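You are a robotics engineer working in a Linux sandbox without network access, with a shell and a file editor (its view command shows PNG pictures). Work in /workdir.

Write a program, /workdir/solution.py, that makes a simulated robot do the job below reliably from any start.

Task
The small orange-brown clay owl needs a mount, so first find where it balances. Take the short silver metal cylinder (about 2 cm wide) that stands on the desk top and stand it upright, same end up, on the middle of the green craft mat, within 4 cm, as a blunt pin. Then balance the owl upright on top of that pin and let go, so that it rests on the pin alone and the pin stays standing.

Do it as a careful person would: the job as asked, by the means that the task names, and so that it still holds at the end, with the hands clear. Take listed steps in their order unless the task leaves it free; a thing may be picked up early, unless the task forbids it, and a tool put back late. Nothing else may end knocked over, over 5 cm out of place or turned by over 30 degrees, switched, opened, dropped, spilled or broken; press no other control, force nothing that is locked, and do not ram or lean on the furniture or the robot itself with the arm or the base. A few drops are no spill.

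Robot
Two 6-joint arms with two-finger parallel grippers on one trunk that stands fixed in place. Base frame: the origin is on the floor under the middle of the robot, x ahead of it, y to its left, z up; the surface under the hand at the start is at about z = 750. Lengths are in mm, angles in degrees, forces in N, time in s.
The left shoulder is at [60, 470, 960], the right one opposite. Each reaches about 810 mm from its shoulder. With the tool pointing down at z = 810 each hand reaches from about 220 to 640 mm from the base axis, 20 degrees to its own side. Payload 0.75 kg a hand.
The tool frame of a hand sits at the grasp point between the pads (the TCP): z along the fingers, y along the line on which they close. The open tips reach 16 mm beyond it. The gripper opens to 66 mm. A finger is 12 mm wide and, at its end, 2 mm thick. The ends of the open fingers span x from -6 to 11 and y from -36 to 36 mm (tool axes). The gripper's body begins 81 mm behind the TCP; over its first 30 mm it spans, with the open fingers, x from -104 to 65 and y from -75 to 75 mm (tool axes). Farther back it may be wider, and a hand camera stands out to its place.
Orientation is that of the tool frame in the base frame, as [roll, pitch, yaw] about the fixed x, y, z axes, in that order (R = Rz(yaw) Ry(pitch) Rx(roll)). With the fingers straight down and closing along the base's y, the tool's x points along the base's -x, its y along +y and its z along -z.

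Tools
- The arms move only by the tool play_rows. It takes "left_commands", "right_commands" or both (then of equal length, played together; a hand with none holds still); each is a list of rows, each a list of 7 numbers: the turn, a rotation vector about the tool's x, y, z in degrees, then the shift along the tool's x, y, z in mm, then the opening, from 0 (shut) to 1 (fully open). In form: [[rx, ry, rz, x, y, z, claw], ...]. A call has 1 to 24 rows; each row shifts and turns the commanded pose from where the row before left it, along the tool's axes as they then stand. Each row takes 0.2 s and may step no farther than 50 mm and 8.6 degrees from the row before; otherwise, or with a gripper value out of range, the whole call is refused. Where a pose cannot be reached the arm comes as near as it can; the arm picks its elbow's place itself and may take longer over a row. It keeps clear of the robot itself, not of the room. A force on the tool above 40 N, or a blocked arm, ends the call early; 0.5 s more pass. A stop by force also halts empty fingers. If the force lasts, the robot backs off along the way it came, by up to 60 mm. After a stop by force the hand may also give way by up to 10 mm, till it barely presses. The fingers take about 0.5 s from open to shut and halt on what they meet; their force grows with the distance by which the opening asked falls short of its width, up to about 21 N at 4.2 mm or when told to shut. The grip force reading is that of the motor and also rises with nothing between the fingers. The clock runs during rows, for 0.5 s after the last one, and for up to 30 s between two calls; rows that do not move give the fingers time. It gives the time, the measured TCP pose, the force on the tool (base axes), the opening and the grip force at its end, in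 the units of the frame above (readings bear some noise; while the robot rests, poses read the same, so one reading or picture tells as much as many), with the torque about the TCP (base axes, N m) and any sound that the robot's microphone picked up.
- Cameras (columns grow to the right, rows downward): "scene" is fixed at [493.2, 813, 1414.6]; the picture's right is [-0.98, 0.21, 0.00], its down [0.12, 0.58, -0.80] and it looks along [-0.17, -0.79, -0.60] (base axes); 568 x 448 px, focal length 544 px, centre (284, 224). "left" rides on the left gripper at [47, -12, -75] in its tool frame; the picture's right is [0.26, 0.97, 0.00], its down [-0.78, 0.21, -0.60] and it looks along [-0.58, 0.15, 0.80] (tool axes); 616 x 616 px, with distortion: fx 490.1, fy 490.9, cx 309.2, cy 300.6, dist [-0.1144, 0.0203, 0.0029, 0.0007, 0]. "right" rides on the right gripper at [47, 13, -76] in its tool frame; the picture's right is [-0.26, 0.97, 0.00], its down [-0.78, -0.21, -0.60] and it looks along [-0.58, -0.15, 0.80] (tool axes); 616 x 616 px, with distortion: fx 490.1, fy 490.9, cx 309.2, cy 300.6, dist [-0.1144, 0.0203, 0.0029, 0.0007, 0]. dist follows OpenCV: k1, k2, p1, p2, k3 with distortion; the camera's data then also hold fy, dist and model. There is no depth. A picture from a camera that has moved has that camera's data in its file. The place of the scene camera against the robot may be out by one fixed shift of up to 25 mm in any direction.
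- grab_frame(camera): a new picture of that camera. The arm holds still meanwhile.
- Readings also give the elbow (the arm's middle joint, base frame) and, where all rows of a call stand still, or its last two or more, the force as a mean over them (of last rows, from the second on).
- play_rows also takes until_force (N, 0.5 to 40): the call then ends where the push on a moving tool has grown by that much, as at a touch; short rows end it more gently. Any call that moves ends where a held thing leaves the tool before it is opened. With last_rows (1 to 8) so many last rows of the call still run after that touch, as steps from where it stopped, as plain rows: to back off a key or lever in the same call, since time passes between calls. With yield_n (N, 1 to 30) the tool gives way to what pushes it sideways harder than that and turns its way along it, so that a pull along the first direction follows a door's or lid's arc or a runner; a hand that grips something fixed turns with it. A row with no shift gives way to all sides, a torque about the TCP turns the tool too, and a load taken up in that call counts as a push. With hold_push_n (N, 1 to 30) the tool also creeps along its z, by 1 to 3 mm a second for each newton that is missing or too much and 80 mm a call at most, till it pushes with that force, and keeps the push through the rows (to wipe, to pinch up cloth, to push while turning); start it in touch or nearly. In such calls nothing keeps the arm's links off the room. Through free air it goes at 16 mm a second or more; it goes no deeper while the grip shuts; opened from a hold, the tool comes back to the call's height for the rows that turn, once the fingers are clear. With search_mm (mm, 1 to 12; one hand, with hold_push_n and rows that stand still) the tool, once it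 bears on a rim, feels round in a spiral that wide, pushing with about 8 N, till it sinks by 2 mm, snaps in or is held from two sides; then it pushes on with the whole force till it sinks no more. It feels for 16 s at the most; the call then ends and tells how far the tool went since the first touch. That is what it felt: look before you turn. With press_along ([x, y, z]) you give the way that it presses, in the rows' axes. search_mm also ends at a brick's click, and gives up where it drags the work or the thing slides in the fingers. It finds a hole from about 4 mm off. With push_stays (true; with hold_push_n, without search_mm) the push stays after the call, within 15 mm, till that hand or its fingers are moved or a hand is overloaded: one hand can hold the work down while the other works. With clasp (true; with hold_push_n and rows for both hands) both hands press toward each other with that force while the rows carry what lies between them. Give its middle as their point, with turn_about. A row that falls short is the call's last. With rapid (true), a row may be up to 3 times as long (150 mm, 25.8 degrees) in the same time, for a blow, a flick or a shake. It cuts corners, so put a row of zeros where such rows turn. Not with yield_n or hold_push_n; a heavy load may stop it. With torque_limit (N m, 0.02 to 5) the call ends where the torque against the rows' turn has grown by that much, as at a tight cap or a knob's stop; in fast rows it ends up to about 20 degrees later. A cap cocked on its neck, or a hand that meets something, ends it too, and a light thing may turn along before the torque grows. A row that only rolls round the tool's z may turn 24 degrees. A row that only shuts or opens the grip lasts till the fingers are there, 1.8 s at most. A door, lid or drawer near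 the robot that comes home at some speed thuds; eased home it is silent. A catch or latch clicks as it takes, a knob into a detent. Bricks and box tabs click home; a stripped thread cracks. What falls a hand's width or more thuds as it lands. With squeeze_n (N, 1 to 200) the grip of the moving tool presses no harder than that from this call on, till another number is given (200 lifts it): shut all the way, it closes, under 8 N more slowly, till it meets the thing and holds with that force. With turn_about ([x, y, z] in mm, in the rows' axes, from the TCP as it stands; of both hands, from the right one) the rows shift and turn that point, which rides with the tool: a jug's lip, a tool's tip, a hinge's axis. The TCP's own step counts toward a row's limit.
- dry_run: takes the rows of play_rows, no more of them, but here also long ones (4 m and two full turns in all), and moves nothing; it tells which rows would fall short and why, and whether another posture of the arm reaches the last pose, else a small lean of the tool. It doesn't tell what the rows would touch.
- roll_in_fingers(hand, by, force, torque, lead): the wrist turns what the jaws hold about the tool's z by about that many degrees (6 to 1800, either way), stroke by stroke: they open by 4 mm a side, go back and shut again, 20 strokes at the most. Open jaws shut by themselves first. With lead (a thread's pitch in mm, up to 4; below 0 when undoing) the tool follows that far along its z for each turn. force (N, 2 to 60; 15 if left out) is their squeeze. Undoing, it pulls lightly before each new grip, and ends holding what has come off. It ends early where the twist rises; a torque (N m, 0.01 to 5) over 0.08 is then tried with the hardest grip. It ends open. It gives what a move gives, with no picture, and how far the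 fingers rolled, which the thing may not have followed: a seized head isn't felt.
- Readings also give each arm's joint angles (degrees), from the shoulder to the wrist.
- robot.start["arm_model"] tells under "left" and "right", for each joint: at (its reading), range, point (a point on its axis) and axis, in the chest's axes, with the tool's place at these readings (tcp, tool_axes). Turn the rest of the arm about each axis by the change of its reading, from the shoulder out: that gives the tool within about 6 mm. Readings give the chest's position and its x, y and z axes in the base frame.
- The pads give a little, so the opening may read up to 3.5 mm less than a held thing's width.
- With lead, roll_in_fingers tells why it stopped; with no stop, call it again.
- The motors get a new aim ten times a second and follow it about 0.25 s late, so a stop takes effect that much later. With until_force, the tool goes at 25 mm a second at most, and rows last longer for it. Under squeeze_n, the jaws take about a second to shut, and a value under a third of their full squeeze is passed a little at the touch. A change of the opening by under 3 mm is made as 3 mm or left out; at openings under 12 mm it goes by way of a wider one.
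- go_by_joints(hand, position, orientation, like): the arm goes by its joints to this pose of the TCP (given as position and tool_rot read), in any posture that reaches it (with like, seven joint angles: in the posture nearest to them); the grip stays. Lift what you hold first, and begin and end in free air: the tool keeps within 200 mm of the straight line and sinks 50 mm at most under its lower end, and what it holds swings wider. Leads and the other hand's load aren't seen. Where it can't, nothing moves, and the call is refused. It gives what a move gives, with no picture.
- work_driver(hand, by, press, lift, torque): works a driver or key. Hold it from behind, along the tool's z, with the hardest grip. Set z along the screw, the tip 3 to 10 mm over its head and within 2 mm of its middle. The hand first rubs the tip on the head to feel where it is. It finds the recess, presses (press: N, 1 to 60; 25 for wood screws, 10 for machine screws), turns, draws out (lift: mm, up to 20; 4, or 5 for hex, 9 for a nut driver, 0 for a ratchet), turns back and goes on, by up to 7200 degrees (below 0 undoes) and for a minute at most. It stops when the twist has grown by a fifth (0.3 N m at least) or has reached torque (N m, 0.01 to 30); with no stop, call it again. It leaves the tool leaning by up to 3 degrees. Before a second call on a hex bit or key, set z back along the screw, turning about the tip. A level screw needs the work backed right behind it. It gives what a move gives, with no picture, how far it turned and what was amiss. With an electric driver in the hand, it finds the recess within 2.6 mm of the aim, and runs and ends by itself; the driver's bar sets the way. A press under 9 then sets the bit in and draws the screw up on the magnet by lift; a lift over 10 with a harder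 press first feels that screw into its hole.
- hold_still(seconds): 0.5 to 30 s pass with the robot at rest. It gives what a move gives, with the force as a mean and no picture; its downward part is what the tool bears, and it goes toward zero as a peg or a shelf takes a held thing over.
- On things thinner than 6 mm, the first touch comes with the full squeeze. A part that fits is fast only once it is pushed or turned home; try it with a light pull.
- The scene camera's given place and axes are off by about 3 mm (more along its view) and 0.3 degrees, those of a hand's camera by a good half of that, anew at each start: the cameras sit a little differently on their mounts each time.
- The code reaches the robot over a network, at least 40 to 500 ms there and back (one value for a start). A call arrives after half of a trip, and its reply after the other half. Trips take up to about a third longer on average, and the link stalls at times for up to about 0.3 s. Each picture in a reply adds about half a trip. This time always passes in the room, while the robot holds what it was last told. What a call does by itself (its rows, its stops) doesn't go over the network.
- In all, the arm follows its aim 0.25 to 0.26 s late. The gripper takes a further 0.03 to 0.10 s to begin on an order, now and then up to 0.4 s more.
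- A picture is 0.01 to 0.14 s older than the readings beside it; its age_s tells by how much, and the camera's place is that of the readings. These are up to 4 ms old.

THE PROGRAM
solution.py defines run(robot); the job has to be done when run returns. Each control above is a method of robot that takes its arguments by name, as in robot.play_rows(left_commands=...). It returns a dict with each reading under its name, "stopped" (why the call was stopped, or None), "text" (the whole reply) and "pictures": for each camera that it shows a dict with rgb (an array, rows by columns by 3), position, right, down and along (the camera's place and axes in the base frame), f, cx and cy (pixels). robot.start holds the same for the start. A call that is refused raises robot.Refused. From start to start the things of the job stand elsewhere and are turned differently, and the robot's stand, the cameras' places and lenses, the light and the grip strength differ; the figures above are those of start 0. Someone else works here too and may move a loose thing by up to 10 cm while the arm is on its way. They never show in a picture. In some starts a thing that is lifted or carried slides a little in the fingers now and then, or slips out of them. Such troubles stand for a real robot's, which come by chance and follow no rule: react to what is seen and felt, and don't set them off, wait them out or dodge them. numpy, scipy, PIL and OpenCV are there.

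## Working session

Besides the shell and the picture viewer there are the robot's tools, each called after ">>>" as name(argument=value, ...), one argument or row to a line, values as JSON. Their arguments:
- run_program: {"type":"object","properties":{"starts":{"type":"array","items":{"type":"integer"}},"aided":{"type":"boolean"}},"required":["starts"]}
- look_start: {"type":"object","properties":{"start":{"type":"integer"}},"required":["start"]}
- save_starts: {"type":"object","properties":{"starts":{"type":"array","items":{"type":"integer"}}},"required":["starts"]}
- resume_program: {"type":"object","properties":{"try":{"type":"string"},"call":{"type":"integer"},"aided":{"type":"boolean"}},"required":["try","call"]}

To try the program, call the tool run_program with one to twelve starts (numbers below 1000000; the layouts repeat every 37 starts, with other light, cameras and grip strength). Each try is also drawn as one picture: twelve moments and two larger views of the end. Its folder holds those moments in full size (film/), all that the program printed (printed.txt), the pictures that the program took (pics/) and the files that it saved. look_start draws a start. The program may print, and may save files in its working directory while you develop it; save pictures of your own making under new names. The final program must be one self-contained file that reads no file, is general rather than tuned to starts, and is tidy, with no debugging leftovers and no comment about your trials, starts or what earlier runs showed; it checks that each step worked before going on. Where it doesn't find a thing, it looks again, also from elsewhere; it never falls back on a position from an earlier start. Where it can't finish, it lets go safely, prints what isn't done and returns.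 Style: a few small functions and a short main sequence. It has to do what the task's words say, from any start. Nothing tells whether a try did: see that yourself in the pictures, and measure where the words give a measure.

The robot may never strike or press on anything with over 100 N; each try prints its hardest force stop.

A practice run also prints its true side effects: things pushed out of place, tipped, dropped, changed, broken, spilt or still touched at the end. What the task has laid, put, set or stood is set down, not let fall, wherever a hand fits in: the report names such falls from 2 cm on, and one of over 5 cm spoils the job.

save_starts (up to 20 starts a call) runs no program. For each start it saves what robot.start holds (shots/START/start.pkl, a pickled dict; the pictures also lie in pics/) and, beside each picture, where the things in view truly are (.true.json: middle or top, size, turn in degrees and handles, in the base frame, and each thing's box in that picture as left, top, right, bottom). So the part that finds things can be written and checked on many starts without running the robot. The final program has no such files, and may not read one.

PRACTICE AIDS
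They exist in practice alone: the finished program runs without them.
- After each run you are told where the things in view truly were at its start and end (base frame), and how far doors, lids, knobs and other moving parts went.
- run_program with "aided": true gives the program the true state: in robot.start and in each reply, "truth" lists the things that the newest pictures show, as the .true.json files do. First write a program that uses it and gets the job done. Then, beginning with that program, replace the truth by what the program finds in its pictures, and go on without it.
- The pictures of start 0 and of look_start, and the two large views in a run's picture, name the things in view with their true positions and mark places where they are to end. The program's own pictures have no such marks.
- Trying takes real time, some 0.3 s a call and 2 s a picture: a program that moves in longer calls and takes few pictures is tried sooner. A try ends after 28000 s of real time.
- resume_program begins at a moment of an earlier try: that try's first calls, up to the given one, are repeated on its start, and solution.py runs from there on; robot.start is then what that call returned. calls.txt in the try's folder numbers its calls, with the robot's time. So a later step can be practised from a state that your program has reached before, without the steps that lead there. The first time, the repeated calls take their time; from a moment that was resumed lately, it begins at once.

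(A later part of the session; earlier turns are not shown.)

```bash
cd /workdir && ls && ls runs/025_start30 runs/025_start30/pics | head -80 && cat runs/025_start30/say.txt | head -20 && wc -l p_*.py dev.py
```

```text
an1.py
an2.py
an3.py
an4.py
dev.py
fitowl.py
grid.py
kin.py
lagfit.py
lagplot.py
layouts.py
lib.py
mk.sh
mont.py
p_arm.py
p_arm0.py
p_geom.py
p_see.py
p_task.py
pics
pm.py
probe.py
probe_head.py
runs
sh_pics.py
shots
sm.sh
solution.py
start0
t_agree.py
t_col.py
t_ff.py
t_held.py
t_hp.py
t_mat.py
t_ov.py
t_ov2.py
t_owl.py
t_pin.py
t_pin2.py
t_plan.py
t_watch.py
tab.py
ticks.py
view
x_slip.py
runs/025_start30:
calls.txt
film
film.png
log.pkl
pics
printed.txt
say.txt
solution.py

runs/025_start30/pics:
000_left.json
000_left.png
000_right.json
000_right.png
000_scene.json
000_scene.png
003_scene.json
003_scene.png
005_left.json
005_left.png
009_right.json
009_right.png
013_left.json
013_left.png
016_left.json
016_left.png
024_scene.json
024_scene.png
027_scene.json
027_scene.png
030_scene.json
030_scene.png
033_scene.json
033_scene.png
036_scene.json
036_scene.png
039_scene.json
039_scene.png
042_scene.json
042_scene.png
045_scene.json
045_scene.png
048_scene.json
048_scene.png
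051_scene.json
051_scene.png
054_scene.json
054_scene.png
057_scene.json
057_scene.png
060_scene.json
060_scene.png
063_scene.json
063_scene.png
066_scene.json
066_scene.png
069_scene.json
069_scene.png
072_scene.json
072_scene.png
075_scene.json
075_scene.png
078_scene.json
078_scene.png
081_scene.json
081_scene.png
084_scene.json
084_scene.png
087_scene.json
087_scene.png
090_scene.json
090_scene.png
look 0 l grid [ 0.1  0.   0.  -3.   1.1 -4.9] [-2.6  2.2  1.1] {'coupler': ([248.0, 142.0, 762.0], 0), 'owl': ([300.0, -48.0, 778.0], 0)}
look 1 r grid [ 0.1 -0.  -0.   0.1 -2.3 -4.1] [ 5.  -9.4  2.8] {'coupler': ([248.0, 142.0, 762.0], 0), 'owl': ([300.0, -48.0, 778.0], 0)}
  find cylinder 1.15 ('err', array([-2.9, -9.3,  1.5]))
  find cylinder 1.07 ('err', array([ -3.3, -12. ,   1.6]))
  find owl 0.84 ('err', array([ 3.5, -7.1,  1. ]))
  find owl 0.85 ('err', array([ 3.3, -9.4,  0.8]))
plan 5.2 left tilt 31 heading -140 -63 via [0. 0. 0.]
look 2 l grid [ 4.8 -0.1 -0.1 -2.7  1.2  0.2] [-41.6 -22.7 -18.8] {'coupler': ([248.0, 142.0, 762.0], 0), 'owl': ([300.0, -48.0, 778.0], 0)}
  find cylinder 0.52 ('err', array([-5.3, -6.9,  0.5]))
    20.5 l go [306.4 167.5 818. ] err [2.2 1.2 0.4] F [-7.8, 7.4, 3.5] w 66.0
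look 3 l grid [ 7.1 -0.1 -0.1  0.8 -6.9  4. ] [-72.2 -38.8  -2.3] {'coupler': ([248.0, 142.0, 762.0], 0), 'owl': ([300.0, -48.0, 778.0], 0)}
  find cylinder 0.37 None
TROUBLE the cylinder is not where it was
    26.7 l go [363.1 206.2 933.7] err [-0.3 -0.9 -0.2] F [-15.7, 6.2, -3.0] w 66.0
TROUBLE the mat was not found
TROUBLE the mat was not found
TROUBLE the mat was not found
TROUBLE the mat was not found
TROUBLE the mat was not found
TROUBLE the mat was not found
  158 p_arm.py
   19 p_arm0.py
  228 p_geom.py
  139 p_see.py
  294 p_task.py
   60 dev.py
  898 total
```

```bash
cd /workdir && cat p_geom.py p_arm.py
```

```text
"""Stand the metal cylinder on the middle of the craft mat and balance the clay owl on it."""
from collections import namedtuple
from itertools import product

import cv2
import numpy as np
from scipy.ndimage import map_coordinates
from scipy.optimize import least_squares
from scipy.spatial.transform import Rotation

UP = np.array([0.0, 0.0, 1.0])
DESK_Z = 750.0
MAT_Z = 752.0
MAT_SIZE = np.array([370.0, 500.0])
CELL = 10.0                                   # pitch of the mat's printed grid

Kind = namedtuple("Kind", "name radius height grip widths")     # grip: the TCP, back and up from the foot
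PIN = Kind("cylinder", 9.5, 25.0, (5.0, 23.0), (14, 23))
OWL = Kind("owl", 22.0, 64.0, (2.0, 23.0), (26, 45))
Thing = namedtuple("Thing", "kind foot axes")


class Trouble(Exception):
    """A step did not work."""


# ---------------------------------------------------------------- geometry

def turn(vector):
    """Rotation matrix of a rotation vector in radians."""
    return cv2.Rodrigues(np.array(vector, float))[0]


def rotvec(matrix):
    return Rotation.from_matrix(matrix).as_rotvec()


def about_z(degrees):
    return turn([0, 0, np.radians(degrees)])


def about_y(degrees):
    return turn([0, np.radians(degrees), 0])


def unit(vectors):
    return vectors / np.linalg.norm(vectors, axis=-1, keepdims=True)


def tool_axes(heading, tilt):
    """Tool that points down, leaned by tilt toward heading, with level jaws."""
    return about_z(heading) @ about_y(180 - tilt)


# ---------------------------------------------------------------- pictures

class View:
    """A picture with its camera's place p and axes R (right, down, along)."""

    def __init__(self, picture):
        self.rgb = picture["rgb"].astype(np.float32)
        self.p = np.array(picture["position"], float)
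        self.R = turn(rotvec(np.array([picture[k] for k in ("right", "down", "along")], float).T))
        self.f = picture["f"]
        self.K = np.array([[self.f, 0, picture["cx"]], [0, picture.get("fy", self.f), picture["cy"]], [0, 0, 1]])
        self.dist = np.array(picture.get("dist", np.zeros(5)), float)
        r, g, b = cv2.split(cv2.GaussianBlur(self.rgb, (0, 0), 1.0) + 4)
        green = (g > 1.3 * r) & (g > 0.97 * b) & (b > 1.08 * r) & (g > 22)
        self.mat = cv2.morphologyEx(green.astype(np.uint8), cv2.MORPH_CLOSE, np.ones((9, 9), np.uint8))
        self.desk = ((self.mat == 0) & (g > 35) & (r > 0.8 * g) & (r < 1.4 * g)).astype(np.uint8)

    def rays(self, pixels):
        flat = cv2.undistortPoints(np.array(pixels, float).reshape(-1, 1, 2), self.K, self.dist).reshape(-1, 2)
        return np.c_[flat, np.ones(len(flat))] @ self.R.T

    def on_level(self, pixels, z):
        rays = self.rays(pixels)
        return self.p + rays * ((z - self.p[2]) / np.minimum(rays[:, 2:], -1e-3))

    def pixels(self, points):
        c = (points - self.p) @ self.R
        x, y = (np.clip(c[..., i] / np.maximum(c[..., 2], 1e-3), -1.3, 1.3) for i in (0, 1))
        k1, k2, p1, p2, k3 = self.dist
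        r = x * x + y * y
        gain = 1 + r * (k1 + r * (k2 + r * k3))
        bent = np.stack([x * gain + 2 * p1 * x * y + p2 * (r + 2 * x * x),
                         y * gain + 2 * p2 * x * y + p1 * (r + 2 * y * y)], -1)
        return bent * self.K.diagonal()[:2] + self.K[:2, 2]

    def inside(self, pixels):
        return ((pixels > 2) & (pixels < np.array(self.rgb.shape[1::-1]) - 3)).all(-1)


def sample(image, pixels):
    return map_coordinates(image, [pixels[..., 1], pixels[..., 0]], order=1, output=float)


# ---------------------------------------------------------------- the mat as a ruler

def grid_lines(view):
    """Rays to points on the mat's white lines, and the normals of the planes through these lines."""
    grey = cv2.GaussianBlur(view.rgb.mean(2), (0, 0), 1.3)
    gy, gx = np.gradient(grey)
    (gxy, gxx), gyy = np.gradient(gx), np.gradient(gy)[0]
    half = np.hypot((gxx - gyy) / 2, gxy)
    across, along = (gxx + gyy) / 2 - half, (gxx + gyy) / 2 + half
    angle = 0.5 * np.arctan2(-2 * gxy, gyy - gxx)
    normal = np.dstack([np.cos(angle), np.sin(angle)])
    offset = (gx * normal[..., 0] + gy * normal[..., 1]) / np.maximum(-across, 1e-6)
    ridge = (across < -0.012 * grey) & (abs(along) < -0.3 * across) & (abs(offset) < 0.55)
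    y, x = np.nonzero(ridge & (cv2.erode(view.mat, np.ones((5, 5), np.uint8)) > 0))
    if len(x) < 200:
        return None
    y, x = y[::len(x) // 5000 + 1], x[::len(x) // 5000 + 1]
    pixels = np.c_[x, y] + offset[y, x, None] * normal[y, x]
    rays = view.rays(pixels)
    return unit(rays), unit(np.cross(rays, view.rays(pixels + normal[y, x, ::-1] * [1, -1])))


def slants(rays, normals, twist):
    """How far each bit of line is from lying at a fixed x, and at a fixed y."""
    R = turn(twist)
    return ((normals @ R.T)[:, :2] / np.sqrt(1 - (rays @ R.T)[:, :2] ** 2))[:, ::-1]


def fit_grid(view, yaws):
    """The camera's true axes in the grid's frame and its place up to whole cells, or None."""
    lines = grid_lines(view)
    if lines is None:
        return None
    rays, normals = lines
    leans, few = np.radians([-6, -3, 0, 3, 6]), slice(None, None, len(rays) // 400 + 1)
    twist = min((rotvec(about_z(-yaw) @ turn([a, b, 0])) for a in leans for b in leans for yaw in yaws),
                key=lambda t: np.minimum(abs(slants(rays[few], normals[few], t)).min(1), 0.12).mean())
    off = abs(slants(rays, normals, twist))
    family, seen, height = off.argmin(1), rays @ turn(twist).T, max(view.p[2] - MAT_Z, 20)
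    flat = seen[:, :2] / np.maximum(-seen[:, 2:], 1e-3)
    place = flat[np.arange(len(flat)), family]
    spacing = view.f * CELL / height / (1 + place ** 2)
    keep = (off.min(1) < 0.15) & (off.max(1) > 0.3) & (seen[:, 2] < -0.1) & (spacing > 5)
    rays, family, flat, place, spacing = (a[keep] for a in (rays, family, flat, place, spacing))
    if np.bincount(family, minlength=2).min() < 60:
        return None

    def misses(x, part):
        d = rays[part] @ turn(x[:3]).T
        at = x[3:5][family[part]] - x[5] * d[np.arange(len(d)), family[part]] / d[:, 2]
        return ((at / CELL + 0.5) % 1 - 0.5) * spacing[part]

    # Lock on to a well seen patch of the grid, then take in more and more of it.
    steep = np.argsort((flat ** 2).sum(1))
    for seed in steep[[len(steep) // 8, len(steep) // 3, len(steep) // 25]]:
        away = np.linalg.norm(flat - flat[seed], axis=1) * height
        patch = away < max(35, np.sort(away)[100])
        heights = np.arange(max(0.93 * height - 14, 15), 1.07 * height + 14, height / 200)
        waves = np.exp(2j * np.pi * heights[:, None] * place[patch] / CELL)
        waves = np.stack([waves[:, family[patch] == i].sum(1) for i in (0, 1)], 1)
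        best = abs(waves).sum(1).argmax()
        x = np.r_[twist, -np.angle(waves[best]) * CELL / 2 / np.pi, heights[best]]
        for reach in away[patch].max() * np.array([1, 1.5, 2.2, 3.5, 6, 99]):
            x = least_squares(lambda x: np.r_[misses(x, away <= reach), 20 * (x[:3] - twist)], x,
                              loss="cauchy", f_scale=0.7, x_scale=[0.01] * 3 + [1] * 3, ftol=1e-4).x
        if (abs(misses(x, away >= 0)) < 0.7).mean() > 0.7:
            return turn(x[:3]) @ view.R, np.r_[x[3:5], MAT_Z + x[5]]
    return None


class Mat:
    """The craft mat: its middle and turn in the base frame. Its grid tells where a camera truly is."""

    def __init__(self, middle, yaw):
        self.middle, self.yaw, self.R = np.r_[middle[:2], MAT_Z], yaw, about_z(yaw)

    def covers(self, point, margin=0):
        return (abs((point - self.middle) @ self.R)[..., :2] < MAT_SIZE / 2 + margin).all(-1)

    def under(self, point):
        """The place on the mat or the desk below this point."""
        return np.r_[point[:2], MAT_Z if self.covers(point) else DESK_Z]

    def edge_fit(self, view, axis, shift):
        """How well two opposite edges, shifted along their axis, lie between green and bare desk."""
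        votes = 0.0
        for side in (-1, 1):
            edge = np.zeros((60, 3))
            edge[:, 1 - axis] = np.linspace(-0.48, 0.48, 60) * MAT_SIZE[1 - axis]
            edge[:, axis] = side * MAT_SIZE[axis] / 2 + shift
            inner, outer = (view.pixels(self.middle + (edge + side * out * np.eye(3)[axis]) @ self.R.T)
                            for out in (-4, 5))
            clear = view.inside(inner) & view.inside(outer) & (np.linalg.norm(inner - outer, axis=1) > 4)
            votes += (clear * sample(view.mat, inner) * sample(view.desk, outer)).sum()
        return votes

    def edge_shift(self, view):
        """By how much, in whole cells, the mat's edges lie elsewhere in this view."""
        shifts = CELL * np.arange(-6, 7)
        votes = np.array([[self.edge_fit(view, axis, s) - abs(s) / 100 for s in shifts] for axis in (0, 1)])
        return np.r_[shifts[votes.argmax(1)] * (votes.max(1) > 10), 0] @ self.R.T

    def fix(self, view):
        """Put the view's camera where the grid and the edges say it is. Tells whether the grid was found."""
        fit = fit_grid(view, self.yaw + np.arange(-9, 10, 3))
        if fit is None:
            return False
        R, p = fit
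        corner = self.middle - self.R @ np.r_[MAT_SIZE / 2, MAT_Z]
        p[:2] += CELL * np.round(((view.p - corner) @ self.R - p)[:2] / CELL)
        view.R, view.p = self.R @ R, corner + self.R @ p
        if view.p[2] > MAT_Z + 150:
            view.p = view.p - self.edge_shift(view)
        return True


def find_mat(views):
    """The mat, roughly: the rectangle of its size with most green and least bare desk in it."""
    cells = np.dstack([*np.meshgrid(np.arange(0, 1100, 5), np.arange(-700, 700, 5)), np.full((280, 220), MAT_Z)])
    best, size = (0, None), tuple(int(v) for v in MAT_SIZE / 5)
    for yaw in range(-44, 46, 2):
        points, green = cells @ about_z(yaw).T, 0
        for view in views:
            pixels = view.pixels(points).astype(np.float32)
            green += cv2.remap(view.mat - view.desk.astype(np.float32), pixels, None, cv2.INTER_NEAREST)
        green = cv2.blur(green, size, borderType=cv2.BORDER_CONSTANT)
        if green.max() > best[0]:
            best = green.max(), Mat(points[green >= green.max() - 1e-4].mean(0), yaw)
    if best[0] < 0.3:
        raise Trouble("the mat was not found")
    return best[1]


# ---------------------------------------------------------------- arms

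SHOULDER = {"left": np.array([60.0, 470.0, 960.0]), "right": np.array([60.0, -470.0, 960.0])}
UPPER_ARM, ELBOW_CRANK, FOREARM, HAND = 305.9, 11.23, 300.0, 199.7
FULL_OPENING = 66.0


def forward(hand, q):
    """Place and axes of the tool at the joint angles q."""
    R = about_z(q[0])
    p = SHOULDER[hand] + UPPER_ARM * (R @ about_y(q[1] + ELBOW_CRANK))[:, 2]
    R = R @ about_y(q[1] + q[2])
    p = p + FOREARM * R[:, 2]
    R = R @ about_z(q[3]) @ about_y(q[4]) @ about_z(q[5])
    return p + HAND * R[:, 2], R


def inverse(hand, p, R):
    """Joint angles, elbow up, that give this tool pose; None if it is too far."""
    d = p - HAND * R[:, 2] - SHOULDER[hand]
    span = np.linalg.norm(d)
    if not 50 < span < UPPER_ARM + FOREARM - 1:
        return None
    lift = np.arccos((UPPER_ARM ** 2 + span ** 2 - FOREARM ** 2) / (2 * UPPER_ARM * span))
    bend = np.arccos((span ** 2 - UPPER_ARM ** 2 - FOREARM ** 2) / (2 * UPPER_ARM * FOREARM))
    q = np.degrees([np.arctan2(d[1], d[0]), np.arccos(d[2] / span) - lift, bend]) + [0, -ELBOW_CRANK, ELBOW_CRANK]
    M = (about_z(q[0]) @ about_y(q[1] + q[2])).T @ R
    return np.r_[q, np.degrees([np.arctan2(M[1, 2], M[0, 2]), np.arccos(M[2, 2]), np.arctan2(M[2, 1], -M[2, 0])])]


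def path(poses, step):
    """Tool poses along the straight ways from each of these poses to the next."""
    steps = []
    for (p0, R0), (p1, R1) in zip(poses, poses[1:]):
        twist = rotvec(R1 @ R0.T)
        n = int(max(np.linalg.norm(p1 - p0), 250 * np.linalg.norm(twist)) / step) + 1
        steps += [(p0 + (p1 - p0) * k, turn(twist * k) @ R0) for k in np.arange(1, n + 1) / n]
    return steps


class Arm:
    """One arm. Poses are true ones: the joints' zero errors and their friction are allowed for here."""

    def __init__(self, robot, hand):
        self.robot, self.hand, self.reading = robot, hand, robot.start
        self.side = 1 if hand == "left" else -1
        self.command = self.read_pose()           # where the motors were last told to be
        self.opening, self.grasp = 1.0, None
        self.extra_lag = np.zeros((2, 6))         # learnt on the way, for rising and falling joint angles
        self.zero_errors, self.shift, self.fixes = np.zeros(6), np.zeros(3), []

    def read_pose(self):
        return (np.array(self.reading[self.hand + "_position"], float),
                Rotation.from_euler("xyz", self.reading[self.hand + "_tool_rot"], degrees=True).as_matrix())

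    def joints(self):
        return inverse(self.hand, *self.read_pose())

    def joints_for(self, p, R):
        q = inverse(self.hand, p - self.shift, R)
        if q is None:
            raise Trouble(f"the {self.hand} hand does not reach there")
        return q - self.zero_errors

    def pose(self):
        p, R = forward(self.hand, self.joints() + self.zero_errors)
        return p + self.shift, R

    def width(self):
        return self.reading[self.hand + "_width"]

    def lag(self, q):
        """Where friction and weight leave each joint against its command, when rising and when falling."""
        upper, fore, roll = np.sin(np.radians([q[1] + ELBOW_CRANK, q[1] + q[2], q[3]]))
        return self.extra_lag + [
            [-0.1, -0.42 + 0.64 * upper + 0.26 * fore, -0.6 + 0.7 * fore, -0.15 - 0.2 * roll, -0.2, -0.2],
            [0.1, 0.15 + 1.85 * upper + 1.55 * fore, 0.35 + 0.55 * fore, 0.15 - 0.2 * roll, 0.25, 0.2]]

    def call(self, control, **arguments):
        try:
            self.reading = getattr(self.robot, control)(**arguments)
        except self.robot.Refused as refusal:
            raise Trouble(f"the {self.hand} hand's move was refused: {refusal}")
        if self.reading["stopped"]:
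            self.command = self.read_pose()
            if "left the tool" in self.reading["stopped"]:
                self.grasp = None
            raise Trouble(f"the {self.hand} hand was stopped: {self.reading['stopped']}")

    def swing(self, p, R):
        """Go to a pose by the joints, through free air."""
        q = self.joints_for(p, R)
        p, R = forward(self.hand, q)
        self.call("go_by_joints", hand=self.hand, position=p.tolist(),
                  orientation=Rotation.from_matrix(R).as_euler("xyz", degrees=True).tolist(),
                  like=np.insert(q * ([-self.side, 1, 1, -self.side, 1, -self.side]), 2, 0).tolist())
        self.command = p, R

    def play(self, commands):
        """Send the motors through these poses, one row each."""
        for first in range(0, len(commands), 24):
            part = [self.command] + commands[first:first + 24]
            rows = {self.hand + "_commands": [
                np.r_[np.degrees(rotvec(R0.T @ R1)), (p1 - p0) @ R0, self.opening].tolist()
                for (p0, R0), (p1, R1) in zip(part, part[1:])]}
            if self.robot.dry_run(**rows).get(self.hand + " hand would fall short"):
                raise Trouble(f"the {self.hand} hand would fall short")
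            self.call("play_rows", **rows)
            self.command = part[-1]

    def go(self, *poses, step=20):
        """Move along straight ways through these poses, by so many mm a row."""
        q, aim, commands = self.joints(), inverse(self.hand, *self.command), [self.command]
        way = np.full(6, -1)
        for pose in path((self.pose(),) + poses, step):
            goal = self.joints_for(*pose)
            moves = abs(goal - q) > [0.03, 0.06, 0.06, 0.2, 0.1, 0.2]
            way[moves], q[moves] = (goal < q)[moves], goal[moves]
            aim[moves] = (goal - self.lag(goal)[way, np.arange(6)])[moves]
            commands += path([commands[-1], forward(self.hand, aim)], 36)
        self.play(commands[1:] + commands[-1:])
        miss, moved = self.joints() - q, np.nonzero(way >= 0)[0]
        TRACE(self, 'go', poses[-1], miss, way, aim)
        self.extra_lag[way[moved], moved] += 0.4 * np.clip(miss[moved], -0.5, 0.5)

    def settle(self, p, R, within=2.0):
        """Go to a pose slowly, and again until the hand is there."""
        for _ in range(3):
            self.go((p, R), step=10)
            if np.linalg.norm(self.pose()[0] - p) < within:
                break

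    def grip(self, width, **options):
        self.opening = float(np.clip(width / FULL_OPENING, 0, 1))
        self.call("play_rows", **{self.hand + "_commands": [[0] * 6 + [self.opening]] * 2}, **options)

    def look(self, mat):
        """A picture with the camera's true pose; where the grid shows, the arm is calibrated on it."""
        view = View(self.robot.grab_frame(camera=self.hand)["pictures"][self.hand])
        p, R = self.read_pose()
        place, axes = (view.p - p) @ R, R.T @ view.R
        p, R = self.pose()
        view.p, view.R = p + R @ place, R @ axes
        if mat.fix(view):
            R = view.R @ axes.T
            self.calibrate(view.p - R @ place, R)
        return view

    def calibrate(self, p, R):
        def misses(errors):
            turns = [np.degrees(rotvec(seen @ forward(self.hand, q + errors)[1].T)) / 0.2 for q, seen in self.fixes]
            return np.r_[np.ravel(turns), errors / [0.6, 0.2, 0.2, 3, 3, 3]]

        self.fixes = self.fixes[-7:] + [(self.joints(), R)]
        self.zero_errors = least_squares(misses, self.zero_errors, loss="soft_l1").x
        self.shift = p - forward(self.hand, self.joints() + self.zero_errors)[0]
```

```bash
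cd /workdir && cat p_see.py dev.py lib.py sm.sh mk.sh
```

```text
# ---------------------------------------------------------------- finding the owl

def circle(n):
    angles = 2 * np.pi * np.arange(n) / n
    return np.c_[np.cos(angles), np.sin(angles), np.zeros(n)]


def loft(*sections):
    """Corners of a convex body through level ellipses: x, y, z of the middle and the two half axes."""
    return np.vstack([circle(20) * [a, b, 0] + [x, y, z] for x, y, z, a, b in sections])


# The owl's shape about the middle of its foot: wing, eye and ear; belly and head.
OWL_PAIRS = [loft((16.5, 1, 6, 1.9, 2.7), (16.1, 1, 19.8, 5.5, 8.5), (16.1, 1, 33.4, 3.7, 5.2)),
             loft(*[(7.4, -13.8, z, a, 1.2) for z, a in ((39.5, 2.5), (42.7, 5.8), (47.7, 5.8), (50.9, 2.5))]),
             loft((8.2, 0, 46, 5.5, 5.5), (10.7, 0, 63.9, 0.3, 0.3))]
OWL_PARTS = [loft((0, 0, 0, 13.2, 11.2), (0, 0, 12, 19.3, 16.4), (0, 0, 27.8, 18.3, 15.7), (0, 0, 36.5, 14.7, 12.4)),
             loft((0, 0, 36.5, 14.7, 12.4), (0, 0, 46.3, 16.3, 14), (0, 0, 55.9, 10.6, 9.6)),
             *OWL_PAIRS, *[part * [-1, 1, 1] for part in OWL_PAIRS]]
OWL_MIDDLE = 28 * UP
DIRECTIONS = circle(72)[:, :2].T
STANDING = np.array([50, 50, 1, 0.003, 0.003, 5])      # how far a thing may be from a guess, in mm and radians
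HELD = np.array([5, 5, 12, 0.2, 0.2, 0.3])
SLIDING = np.array([2, 2, 20])


def clay_outlines(view):
    """The outlines of the clay-coloured patches: column, row, and a weight that is low beside dark things,
    since these may be fingers in front."""
    r, g, b = cv2.split(cv2.GaussianBlur(view.rgb, (0, 0), 0.8) + 4)
    cast = np.median(np.r_[(r / g)[view.desk > 0], 1.05])
    clay = ((r > 1.55 * cast * g) & (g - b > 0.08 * (r - b))).astype(np.uint8)
    clay = cv2.morphologyEx(clay, cv2.MORPH_OPEN, np.ones((3, 3), np.uint8))
    around = np.where(cv2.dilate(clay, np.ones((5, 5), np.uint8)), 0, np.maximum(r, g))
    weight = np.where(cv2.dilate((around > 60) | view.mat, np.ones((9, 9))), 1, 0.35)
    outlines = [c[:, 0] for c in cv2.findContours(clay, cv2.RETR_LIST, cv2.CHAIN_APPROX_NONE)[0] if len(c) > 40]
    return [np.c_[c, weight[c[:, 1], c[:, 0]] * view.inside(c)] for c in outlines]


def owl_reach(view, foot, R):
    """How far each part of an owl in this pose reaches in each direction of the picture."""
    return np.array([(view.pixels(foot + part @ R.T) @ DIRECTIONS).max(0) for part in OWL_PARTS])


def owl_gaps(view, outline, foot, R):
    """How far the outline's points lie outside an owl in this pose, in units of the error to be expected."""
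    gaps = ((outline[:, :2] @ DIRECTIONS)[:, None] - owl_reach(view, foot, R)).max(2).min(1) + 0.5
    return gaps / (0.7 + 0.25 * view.f / np.linalg.norm(foot + OWL_MIDDLE - view.p))


def fit_owl(sights, foot, R, play):
    """Fit the owl to pairs of view and outline. Gives the share of its rim that the views show, and the owl."""
    def pose(x):
        axes = turn(x[3:]) @ R
        return foot + x[:3] + (R - axes) @ OWL_MIDDLE, axes

    def misses(x, scale):
        return np.concatenate([scale * np.arctan(owl_gaps(view, outline, *pose(x)) / scale) * outline[:, 2] / 2
                               for view, outline in thinned] + [x / play])

    thinned, x = [(view, outline[::len(outline) // 200 + 1]) for view, outline in sights], np.zeros(6)
    for scale in 12, 4, 1.2:
        x = least_squares(misses, x, args=[scale], x_scale=[1] * 3 + [0.05] * 3, ftol=1e-3).x
    shares = [(abs(owl_gaps(view, outline, *pose(x))) < 2).sum() / (2 * np.pi * owl_reach(view, *pose(x)).max(0).mean())
              for view, outline in sights]
    fit_owl.shares = shares
    return np.mean(shares), Thing(OWL, *pose(x))


def best(fits):
    return max(fits, key=lambda fit: fit[0], default=(0, None))


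def find_owl(view, near, reach):
    """The owl that stands within reach of near and about as high, or None."""
    fits = []
    for outline in clay_outlines(view):
        foot = view.on_level(outline[:, :2].mean(0), near[2] + OWL_MIDDLE[2])[0] - OWL_MIDDLE
        size = np.sqrt(cv2.contourArea(np.float32(outline[:, :2]))) * np.linalg.norm(foot - view.p) / view.f
        if 28 < size < 80 and np.linalg.norm(foot - near) < reach + 15:
            fits += [fit_owl([(view, outline)], foot, about_z(yaw), STANDING) for yaw in range(0, 360, 60)]
    share, owl = best(fits)
    find_owl.score = share; find_owl.fits = fits
    return owl if share > 0.5 and abs(owl.foot[2] - near[2]) < 10 else None


def track_owl(views, owl, *guesses):
    """How well an owl that is held about so fits these views, and that owl."""
    sights = []
    for view in views:
        outline = np.vstack(clay_outlines(view) + [np.zeros((0, 3))])
        sights.append((view, outline[owl_gaps(view, outline, owl.foot, owl.axes) < 30]))
    return best(fit_owl(sights, guess.foot, guess.axes, HELD) for guess in (owl, *guesses))


# ---------------------------------------------------------------- finding the cylinder

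PIN_RINGS = np.array([2.8, 5.4, 8.3, 10.7])[:, None, None] * circle(24)    # either side of the bore's and the top's rim


def pin_scores(view, colours, feet):
    """How much the top of a cylinder at each place looks right: an even grey ring round a dark bore."""
    pixels = view.pixels(feet[:, None, None] + PIN.height * UP + PIN_RINGS)
    seen = np.stack([sample(channel, pixels) for channel in colours], -1)
    face = np.median(seen[:, 1:3], axis=(1, 2))
    bore = np.clip(seen[:, 1, :, 0] - seen[:, 0, :, 0], -0.2, 0.5).mean(1)
    rim = np.minimum(np.linalg.norm(seen[:, 2] - seen[:, 3], axis=-1), 0.35).mean(1)
    uneven = np.linalg.norm(seen[:, 1:3] - face[:, None, None], axis=-1).mean((1, 2))
    tint = np.maximum(np.linalg.norm(face[:, 1:], axis=1) - 0.45, 0)
    return (bore + 2 * rim - 1.5 * uneven - tint) * view.inside(pixels).all((1, 2))


def find_pin(view, near, reach, play=STANDING):
    """The upright cylinder within reach of near, or None. Along the line of sight, it is as near as play allows."""
    def placed(feet):
        sights, off = (feet + PIN.height * UP - view.p) / play[:3], (feet - near) / play[:3]
        return feet - play[:3] * sights * ((sights * off).sum(1) / (sights ** 2).sum(1))[:, None]

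    r, g, b = np.log(cv2.split(cv2.GaussianBlur(view.rgb, (0, 0), 0.7) + 10))
    colours = r, 2.5 * (r - g), 2.5 * (b - g)
    steps = np.arange(-reach - 10.0, reach + 10)
    level = near + np.dstack([*np.meshgrid(steps, steps), np.zeros((len(steps),) * 2)])
    flat = cv2.remap(r, view.pixels(level + PIN.height * UP).astype(np.float32), None, cv2.INTER_LINEAR)
    flat = cv2.GaussianBlur(flat, (0, 0), 1.0)
    bore = np.min([np.roll(flat, step, (0, 1)) for step in np.int32(np.round(6.5 * circle(12)[:, :2]))], axis=0) - flat
    peaks = bore == cv2.dilate(bore, np.ones((9, 9)))
    feet = placed(level[peaks][np.argsort(-bore[peaks])[:40]])
    around, fits = np.array(list(product((-1, 0, 1), (-1, 0, 1), [0]))), []
    for foot in [near, *feet[np.argsort(-pin_scores(view, colours, feet))[:4]]]:
        for step in 1, 1, 1, 1, 1, 0.6, 0.6, 0.3, 0.3, 0.15, 0.15:
            tries = placed(foot + step * around)
            scores = pin_scores(view, colours, tries)
            foot = tries[scores.argmax()]
        fits.append((scores.max() + 0.2 * (np.linalg.norm(foot - near) < 4), foot))
    score, foot = best(fits)
    find_pin.score = score; find_pin.fits = fits
    return Thing(PIN, foot, np.eye(3)) if score > 0.5 else None


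# ---------------------------------------------------------------- development only
import pickle
CHUNK = 4; LOG = []; VERBOSE = 0; SPY = []
np.set_printoptions(suppress=True, precision=1, linewidth=200)
def say(*a): LOG.append(dict(tag='say', text=' '.join(str(x) for x in a)))
def TRACE(arm, tag, pose, miss, way, aim):
    LOG.append(dict(tag='move', h=arm.hand, q=arm.joints(), aim=aim.copy(), way=way.copy(), miss=miss, err=arm.pose()[0]-pose[0], t=arm.reading['t'], f=arm.reading[arm.hand+'_contact_force']))
    say('   %5.1f %s go'%(arm.reading['t'],arm.hand[0]), pose[0], 'err', arm.pose()[0]-pose[0], 'F', arm.reading[arm.hand+'_contact_force'], 'w', arm.width())
def PLAN(cost, route):
    if route is None or cost > 1e9: return say('plan none')
    hd = lambda R: round(np.degrees(np.arctan2(R[1,2], R[0,2])))
    say('plan %.1f'%cost, route.arm.hand, 'tilt', round(np.degrees(np.arccos(-route.approach[0][1][2,2]))), 'heading', hd(route.approach[0][1]), hd(route.carry[-1][1]), 'via', route.carry[1][0]-route.carry[0][0])
def CHECK(owl, pin, gap):
    o = SPY[0].truth.get('owl', {}); c = SPY[0].truth.get('coupler', {})
    say('  owl-pin', owl.foot-pin.foot-25*UP, 'lean', np.degrees(owl.axes[:2,2]), '| true', np.array(o.get('centre', 0))-c.get('centre', 0)-[0,0,41], o.get('tilt'))
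def AGREE(fits): say('  agree', np.array([f[0] for f in fits[:2]]) * 10, 'others', round(10 * max(f[0] for f in fits[2:]), 1))
def HELDLOG(g, thing, view):
    o = view.truth.get('owl' if g.kind is OWL else 'coupler'); h = 28.5 if g.kind is OWL else 12.5
    if thing is None: return say('  held NONE', o and (o['centre'], o['tilt']))
    p, R = g.arm.pose()
    say('  held', g.kind.name, 'w', g.arm.width(), 'slid', thing.foot - g.thing(g.first_seat).foot, 'foot z %.1f lean %.0f' % (thing.foot[2] - 752, lean(thing)), 'sc', '%.2f' % find_pin.score if g.kind is PIN else np.array(fit_owl.shares) * 10, o and ('err', thing.foot + thing.axes[:, 2] * h - view.offset - o['centre'], o['tilt']))
class Spy:
    def __init__(s, robot): s.robot = robot; s.start = robot.start; s.Refused = robot.Refused; s.truth = {}; s.note(robot.start); s.n = 0
    def note(s, r):
        s.now = {t['name'].split()[-1]: t for t in r.get('truth', []) if t['name'] in ('clay owl', 'shaft coupler', 'green craft mat')}
        s.truth.update(s.now)
    def __getattr__(s, k):
        f = getattr(s.robot, k)
        def g(**a):
            r = f(**a)
            if r.get('stopped') or 'sound' in r.get('text', '') or 'heard' in r.get('text', ''): say('!!', k, r['text'][:60], r.get('stopped'), [l for l in r['text'].split('\n') if 'sound' in l or 'heard' in l])
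            return r
        return g
    def grab_frame(s, camera):
        r = s.robot.grab_frame(camera=camera); s.note(r); s.last = r
        return r
_fix = Mat.fix
def fix(self, view): view.on_grid = _fix(self, view); return view.on_grid
Mat.fix = fix
_look = Arm.look
def look(self, mat):
    v = _look(self, mat); r = self.robot
    LOG.append(dict(tag='pic', h=self.hand, pic=r.last['pictures'][self.hand], p=v.p.copy(), R=v.R.copy(), grid=v.on_grid, truth=dict(r.now), tool=self.pose(), width=self.width(), t=self.reading['t'], mat=mat.middle, reading={k: x for k, x in self.reading.items() if k != 'pictures'}))
    v.offset = np.r_[(mat.middle - r.truth['mat']['centre'])[:2], 0] if 'mat' in r.truth else 0; v.truth = dict(r.now)
    say('look', r.n, self.hand[0], 'grid' if v.on_grid else 'NOGRID', self.zero_errors, self.shift - v.offset, {k: (t['centre'], t.get('tilt')) for k, t in r.now.items() if k != 'mat'}); r.n += 1
    return v
Arm.look = look
_find = find
def find(kind, view, near, reach):
    t = _find(kind, view, near, reach); o = view.truth.get('owl' if kind is OWL else 'coupler')
    say('  find', kind.name, '%.2f' % (find_owl if kind is OWL else find_pin).score, None if t is None else (t.foot if o is None else ('err', t.foot + [0, 0, 28.5 if kind is OWL else 12.5] - view.offset - o['centre'])))
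    return t
_run = globals().get('run') or job
def run(robot):
    robot=Spy(robot); SPY.append(robot)
    try: _run(robot)
    finally:
        pickle.dump(LOG,open('log.pkl','wb')); open('say.txt','w').write('\n'.join(e['text'] for e in LOG if e['tag']=='say')+'\n')
import pickle,glob,sys,time
for _f in ('p_geom.py','p_arm.py','p_see.py'):
    try: exec(open(_f).read())
    except FileNotFoundError: pass
np.set_printoptions(suppress=True,precision=1,linewidth=200)
def pics(run):
    out=[]
    for e in pickle.load(open(glob.glob(f'runs/{run}/log.pkl')[0],'rb')):
        if e['tag']=='pic': out.append(e)
    return out
def view_of(e):
    v=View(e['pic']); v.p=e['p'].copy(); v.R=e['R'].copy(); return v
def crop(v,centre,half,size=300,img=None):
    u=v.pixels(np.array(centre,float)); s=half*v.f/np.linalg.norm(np.array(centre)-v.p)
    k=size/2/s; M=np.array([[-k,0,size/2+k*u[0]],[0,-k,size/2+k*u[1]]])
    return cv2.warpAffine(v.rgb.astype(np.uint8)[:,:,::-1] if img is None else img,M,(size,size),flags=cv2.INTER_LINEAR),M
def sheet(ims,n,path='view/m.png'):
    ims=list(ims)
    while len(ims)%n: ims.append(ims[0]*0)
    cv2.imwrite(path,np.vstack([np.hstack(ims[i:i+n]) for i in range(0,len(ims),n)]))
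def truth_of(e,key):
    t=e['truth'].get(key); m=e['truth'].get('mat')
    if t is None: return None
    off=np.r_[(e['mat']-m['centre'])[:2],0] if m else 0
    return np.array(t['centre'])+off-[0,0,12.5 if key=='coupler' else 28.5]
#!/bin/sh
# short summary of a batch
for d in runs/$1_start*; do echo "== $d"; grep -E '^plan|TROUBLE|!!|owl-pin|agree|NOGRID|NONE' $d/say.txt | cut -c1-${2:-130}; done
cat p_geom.py p_arm.py p_see.py p_task.py dev.py > solution.py && python3 -c "import ast;ast.parse(open('solution.py').read())"
```

```bash
cd /workdir && cat p_task.py
```

```text
# ---------------------------------------------------------------- planning

Route = namedtuple("Route", "arm approach carry")

APPROACH = (90, 110), (65, 45), (28, 12), (0, 0)                # back and up from the grasp
RETREAT = (0, 60), (60, 110)
LIFT = 17.0                                   # things are carried low, so that a slip does no harm
HALT = 60.0                                   # the last stretch of a carry runs along the fingers
STAND_X = 182.0                               # front of the robot's own stand
HAND_BALLS = np.array([[0, 0, 0, 21], [47, 0, -75, 32], [50, 0, -105, 25]]
                      + [[0, side * y, z, r] for side in (-1, 1)
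                         for y, z, r in ((36, 8, 10), (48, -25, 14), (60, -60, 18), (60, -95, 20))], float)


def grasp_pose(kind, foot, heading, tilt, back=0, up=0):
    return foot + about_z(heading) @ [-kind.grip[0] - back, 0, kind.grip[1] + up], tool_axes(heading, tilt)


def bearing(vector):
    return np.degrees(np.arctan2(vector[1], vector[0]))


def strain(arm, poses, others=()):
    """How near these poses come to a joint's end, the wrist's dead point, the stand or other things."""
    strains = []
    for p, R in poses:
        q = inverse(arm.hand, p - arm.shift, R)
        if q is None:
            return np.inf
        balls, radii = p + HAND_BALLS[:, :3] @ R.T, HAND_BALLS[:, 3]
        room = [(66 - q[1]) / 8, (q[2] - 32) / 12, (160 - abs(q[3])) / 40, (q[4] - 15) / 20, (120 - q[4]) / 15,
                (165 - abs(q[5])) / 30, ((balls[:, 0] - radii).min() - arm.shift[0] - STAND_X) / 15]
        for other in others:
            nearest = other.foot + np.clip(balls[:, 2:] - other.foot[2], 0, other.kind.height) * UP
            room.append((np.linalg.norm(balls - nearest, axis=1) - radii - other.kind.radius).min() / 18)
        if min(room) <= 0:
            return np.inf
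        strains.append(np.sum(np.power(room, -2)))
    return (max(strains) + np.mean(strains)) / 2


def plan(arms, thing, goal, others, failures):
    """The easiest way for one arm to take a thing and bring it to the goal, or None."""
    kind, routes = thing.kind, []
    for arm, tilt in product(arms, (22, 31, 40)):
        starts, ends = [], []
        for heading in range(-180, 180, 10):
            poses = [grasp_pose(kind, thing.foot, heading, tilt, *step) for step in APPROACH]
            askew = np.sin(2 * np.radians(heading - bearing(thing.axes[:, 0]))) ** 2 * (kind is OWL)
            starts.append((strain(arm, poses, others) + askew + failures * np.random.rand(), heading, poses))
        for heading in bearing(goal - SHOULDER[arm.hand]) + np.array([-20, -10, 0, 10, 20]):
            poses = [grasp_pose(kind, goal, heading, tilt, *step) for step in ((0, 0), (0, 12), *RETREAT)]
            ends.append((strain(arm, poses, others if goal[2] == MAT_Z else ()), heading))
        for (cost0, heading0, approach), (cost1, heading1) in product(sorted(starts)[:4], sorted(ends)[:2]):
            for via in ([0, 0, 0], [70, 0, 0], [40, 70, 0], [40, -70, 0]) if cost0 + cost1 < np.inf else ():
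                carry = [grasp_pose(kind, np.r_[thing.foot[:2], MAT_Z] + shift, heading0, tilt, 0, LIFT) for shift in (0, via)]
                carry.append(grasp_pose(kind, np.r_[goal[:2], MAT_Z], heading1, tilt, HALT, LIFT))
                cost = cost0 + cost1 + strain(arm, path(carry, 35), others) + np.linalg.norm(via) / 200
                routes.append((cost + abs(heading0 - heading1) / 200, Route(arm, approach, carry)))
    cost, route = min(routes, key=lambda option: option[0], default=(np.inf, None))
    PLAN(cost, route)
    return route if cost < 60 else None


# ---------------------------------------------------------------- handling

def ahead_of(arm):
    """The level direction in which the fingers lean."""
    return unit(np.cross(arm.pose()[1][:, 1], UP))


def lean(thing):
    return np.degrees(np.arccos(min(thing.axes[2, 2], 1)))


class Grasp:
    """How a thing sits in a hand, and a spot where it could be set down."""

    def __init__(self, arm, thing):
        self.arm, self.kind, self.spot = arm, thing.kind, thing.foot
        self.seat = self.first_seat = self.seat_of(thing)

    def seat_of(self, thing):
        p, R = self.arm.pose()
        return Thing(self.kind, (thing.foot - p) @ R, R.T @ thing.axes)

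    def thing(self, seat=None, drop=0):
        (p, R), seat = self.arm.pose(), seat or self.seat
        return Thing(self.kind, p + R @ seat.foot - drop * UP, R @ seat.axes)

    def pose(self, foot, upright=False):
        """The tool pose that brings the thing's foot to this place, and if asked takes the lean off it."""
        R = self.arm.pose()[1]
        R = turn(upright * np.cross(R @ self.seat.axes[:, 2], UP)) @ R
        return foot - R @ self.seat.foot, R

    def check(self, *views):
        """See how the thing sits now."""
        gripped = self.thing(self.first_seat)
        if self.kind is PIN:
            thing = find_pin(views[0], gripped.foot, 40, SLIDING)
        else:
            share, thing = track_owl(views, self.thing(), gripped, self.thing(drop=12))
            thing = thing if share > 0.45 else None
        HELDLOG(self, thing, views[-1])
        if thing is None:
            raise Trouble(f"the {self.kind.name} is not seen as it should sit in the hand")
        self.seat = self.seat_of(thing)
        if np.linalg.norm(thing.foot - gripped.foot) > 13 or lean(thing) > 18:
            raise Trouble(f"the {self.kind.name} has slid in the fingers")
        return thing


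def pick_up(route, thing, mat):
    """Close in on the thing, looking on the way, and grip it."""
    arm, kind, seen = route.arm, thing.kind, thing
    arm.swing(*route.approach[0])
    for (p, R), within in zip(route.approach[1:], (6, 4, 2)):
        seen = find(kind, arm.look(mat), mat.under(seen.foot), 20)
        if seen is None:
            raise Trouble(f"the {kind.name} is not where it was")
        arm.settle(p + seen.foot - thing.foot, R, within)
    arm.grip(0, squeeze_n=SQUEEZE)
    if not kind.widths[0] < arm.width() < kind.widths[1]:
        raise Trouble(f"the {kind.name} is not between the fingers")
    arm.grasp = Grasp(arm, seen)


def carry(route, mat):
    """Lift the held thing and carry it along the route in short stages, each at the height that it then needs."""
    arm, grasp = route.arm, route.arm.grasp
    for p, R in route.carry[:1] + path(route.carry, 50):
        arm.go((p + (MAT_Z + LIFT - (p + R @ grasp.seat.foot)[2]) * UP, R), step=10)
        grasp.spot = mat.under(grasp.thing().foot)
        foot = grasp.check(arm.look(mat)).foot
        if foot[2] < MAT_Z + LIFT - 4:
            arm.go(grasp.pose(np.r_[foot[:2], MAT_Z + LIFT]), step=10)


def set_down(arm, spot):
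    """Stand the held thing on this spot and draw the hand away."""
    grasp = arm.grasp
    height = grasp.thing().foot[2] - spot[2]
    if height > 6:
        arm.go(grasp.pose(spot + height * UP), step=10)
        arm.settle(*grasp.pose(spot + 5 * UP))
    arm.go(grasp.pose(np.r_[grasp.thing().foot[:2], spot[2] - 1]), step=3)
    back_off(arm)


def back_off(arm):
    """Open the fingers and draw them up and back."""
    arm.grasp = None
    arm.grip(FULL_OPENING)
    p, R = arm.pose()
    arm.go(*[(p - back * ahead_of(arm) + up * UP, R) for back, up in RETREAT], step=12)


def park(arm):
    """Set down what the hand holds and take it out of the way."""
    if arm.grasp:
        set_down(arm, arm.grasp.spot)
    if arm.pose()[0][2] < MAT_Z + 120:
        back_off(arm)
    arm.swing(SHOULDER[arm.hand] + [190, -130 * arm.side, 120], tool_axes(-35 * arm.side, 0))


# ---------------------------------------------------------------- the steps of the job

def find(kind, view, near, reach):
    return (find_owl if kind is OWL else find_pin)(view, near, reach)


def survey(arms, mat):
    """The pin and the owl, as seen from above, or None once the owl is on the pin.
    What is not found is looked for from other places."""
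    found = {}
    for ahead, aside, heading in (-235, 310, 88), (-200, 200, 95), (-170, 260, 55), (-200, 60, 100):
        views = []
        for arm in arms:
            arm.swing(mat.middle + [ahead, aside * arm.side, 248], tool_axes(-heading * arm.side, 0))
            views.append(arm.look(mat))
            park(arm)
        raised = [find_owl(view, mat.middle + PIN.height * UP, 30) for view in views]
        if all(raised) and np.linalg.norm(raised[0].foot - raised[1].foot) < 15:
            return None
        for kind in PIN, OWL:
            seen = [(view, find(kind, view, mat.middle - [150, 0, 1], 400)) for view in views]
            seen = [(np.linalg.norm(thing.foot - view.p), thing) for view, thing in seen if thing]
            if seen:
                thing = min(seen, key=lambda sight: sight[0])[1]
                found[kind] = thing._replace(foot=mat.under(thing.foot))
        if len(found) == 2:
            return found[PIN], found[OWL]
    raise Trouble("no upright " + " or ".join(kind.name for kind in (PIN, OWL) if kind not in found) + " was found")


def watch(arm, holder, mat):
    """Bring the free hand's camera down to where it sees the held owl and the pin from the side."""
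    ahead, ways = ahead_of(holder), []
    spot = mat.under(holder.grasp.thing().foot + ahead * HALT / 2)
    for angle, tilt, back in product((125, 110, 95, 80), (30, 38), (130, 155, 180)):
        way = [grasp_pose(OWL, spot, bearing(ahead) + angle * holder.side, tilt, back, up) for up in (130, 28)]
        ways.append((-abs(angle - 110) / 10 - back / 30 - strain(arm, way), way))
    high, low = best(ways)[1]
    arm.swing(*high)
    above = arm.look(mat)
    arm.go(low)
    return above, arm.look(mat)


def agree(arm, views, mat):
    """The grid's cells look alike: place the holding hand in the one that suits the other hand's views of the owl."""
    front, held, fits = arm.look(mat), arm.grasp.thing(), []
    place = front.p
    for cells, facing in product(product((0, -1, 1), (0, -1, 1), [0]), (0, 180)):
        shift = CELL * mat.R @ cells
        front.p = place + shift
        share, owl = track_owl([*views, front], Thing(OWL, held.foot + shift, held.axes @ about_z(facing)))
        fits.append((share - 0.02 * any(cells), shift, owl))
    AGREE(fits)
    _, shift, owl = best(fits)
    arm.shift = arm.shift + shift
    arm.grasp.seat = arm.grasp.seat_of(owl)


def mount(arm, watcher, pin, mat):
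    """Bring the held owl upright over the pin, lower it until it rests there, and let go."""
    grasp = arm.grasp
    agree(arm, watch(watcher, arm, mat), mat)
    for _ in range(14):
        side = watcher.look(mat)
        owl = grasp.check(side, arm.look(mat))
        top = pin.foot + PIN.height * UP
        aside, gap = np.linalg.norm((owl.foot - top)[:2]), (owl.foot - top)[2]
        if aside > 30:
            pin = find(PIN, side, mat.under(pin.foot), 20)
            if pin is None:
                raise Trouble("the cylinder is not where it was")
            top = pin.foot + PIN.height * UP
        CHECK(owl, pin, gap)
        clearance = np.clip(aside, 5, 13)
        if aside < 3 and lean(owl) < 4 and gap < 1.2:
            return back_off(arm)
        if aside < 2.5 and lean(owl) < 3 and gap < 7:
            arm.go(grasp.pose(top - 1 * UP), step=2)
        elif gap < clearance - 3:
            arm.go(grasp.pose(owl.foot + (clearance - gap) * UP), step=6)
        else:
            arm.go(grasp.pose(top + (clearance - 0.5) * UP, upright=lean(owl) > 2), step=8)
    raise Trouble("the owl could not be lined up with the cylinder")


SQUEEZE = 25


def next_move(arms, pin, owl, mat, failures):
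    """What to move next, where to, and by which route. If the direct way is barred, a thing goes part of the way."""
    placed = np.linalg.norm(pin.foot - mat.middle) < 25
    moves = [(owl, pin.foot + PIN.height * UP) if placed else (pin, mat.middle - [8, 0, 0])]
    for thing in [owl] if placed else [pin, owl]:
        moves.append((thing, mat.under(mat.middle + 130 * unit(thing.foot - mat.middle - [1, 0, 0]))))
    for thing, goal in moves:
        route = plan(arms, thing, goal, [pin if thing is owl else owl], failures)
        if route and np.linalg.norm(goal - thing.foot) > 20:
            return thing, goal, route
    raise Trouble("no hand can bring the " + moves[0][0].kind.name + " there")


def run(robot):
    arms, failures = [Arm(robot, hand) for hand in ("left", "right")], 0
    for _ in range(24):
        try:
            for arm in arms:
                park(arm)
            mat = find_mat([View(robot.grab_frame(camera="scene")["pictures"]["scene"])])
            things = survey(arms, mat)
            if things is None:
                print("Done: the owl rests on the cylinder in the middle of the mat.")
                return
            thing, goal, route = next_move(arms, *things, mat, failures)
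            pick_up(route, thing, mat)
            carry(route, mat)
            if goal[2] > MAT_Z:
                mount(route.arm, arms[route.arm is arms[0]], things[0], mat)
            else:
                set_down(route.arm, goal)
        except Trouble as trouble:
            print("Trouble:", trouble)
            say("TROUBLE", trouble)
            failures += 1
            if "no upright" in str(trouble): break
```

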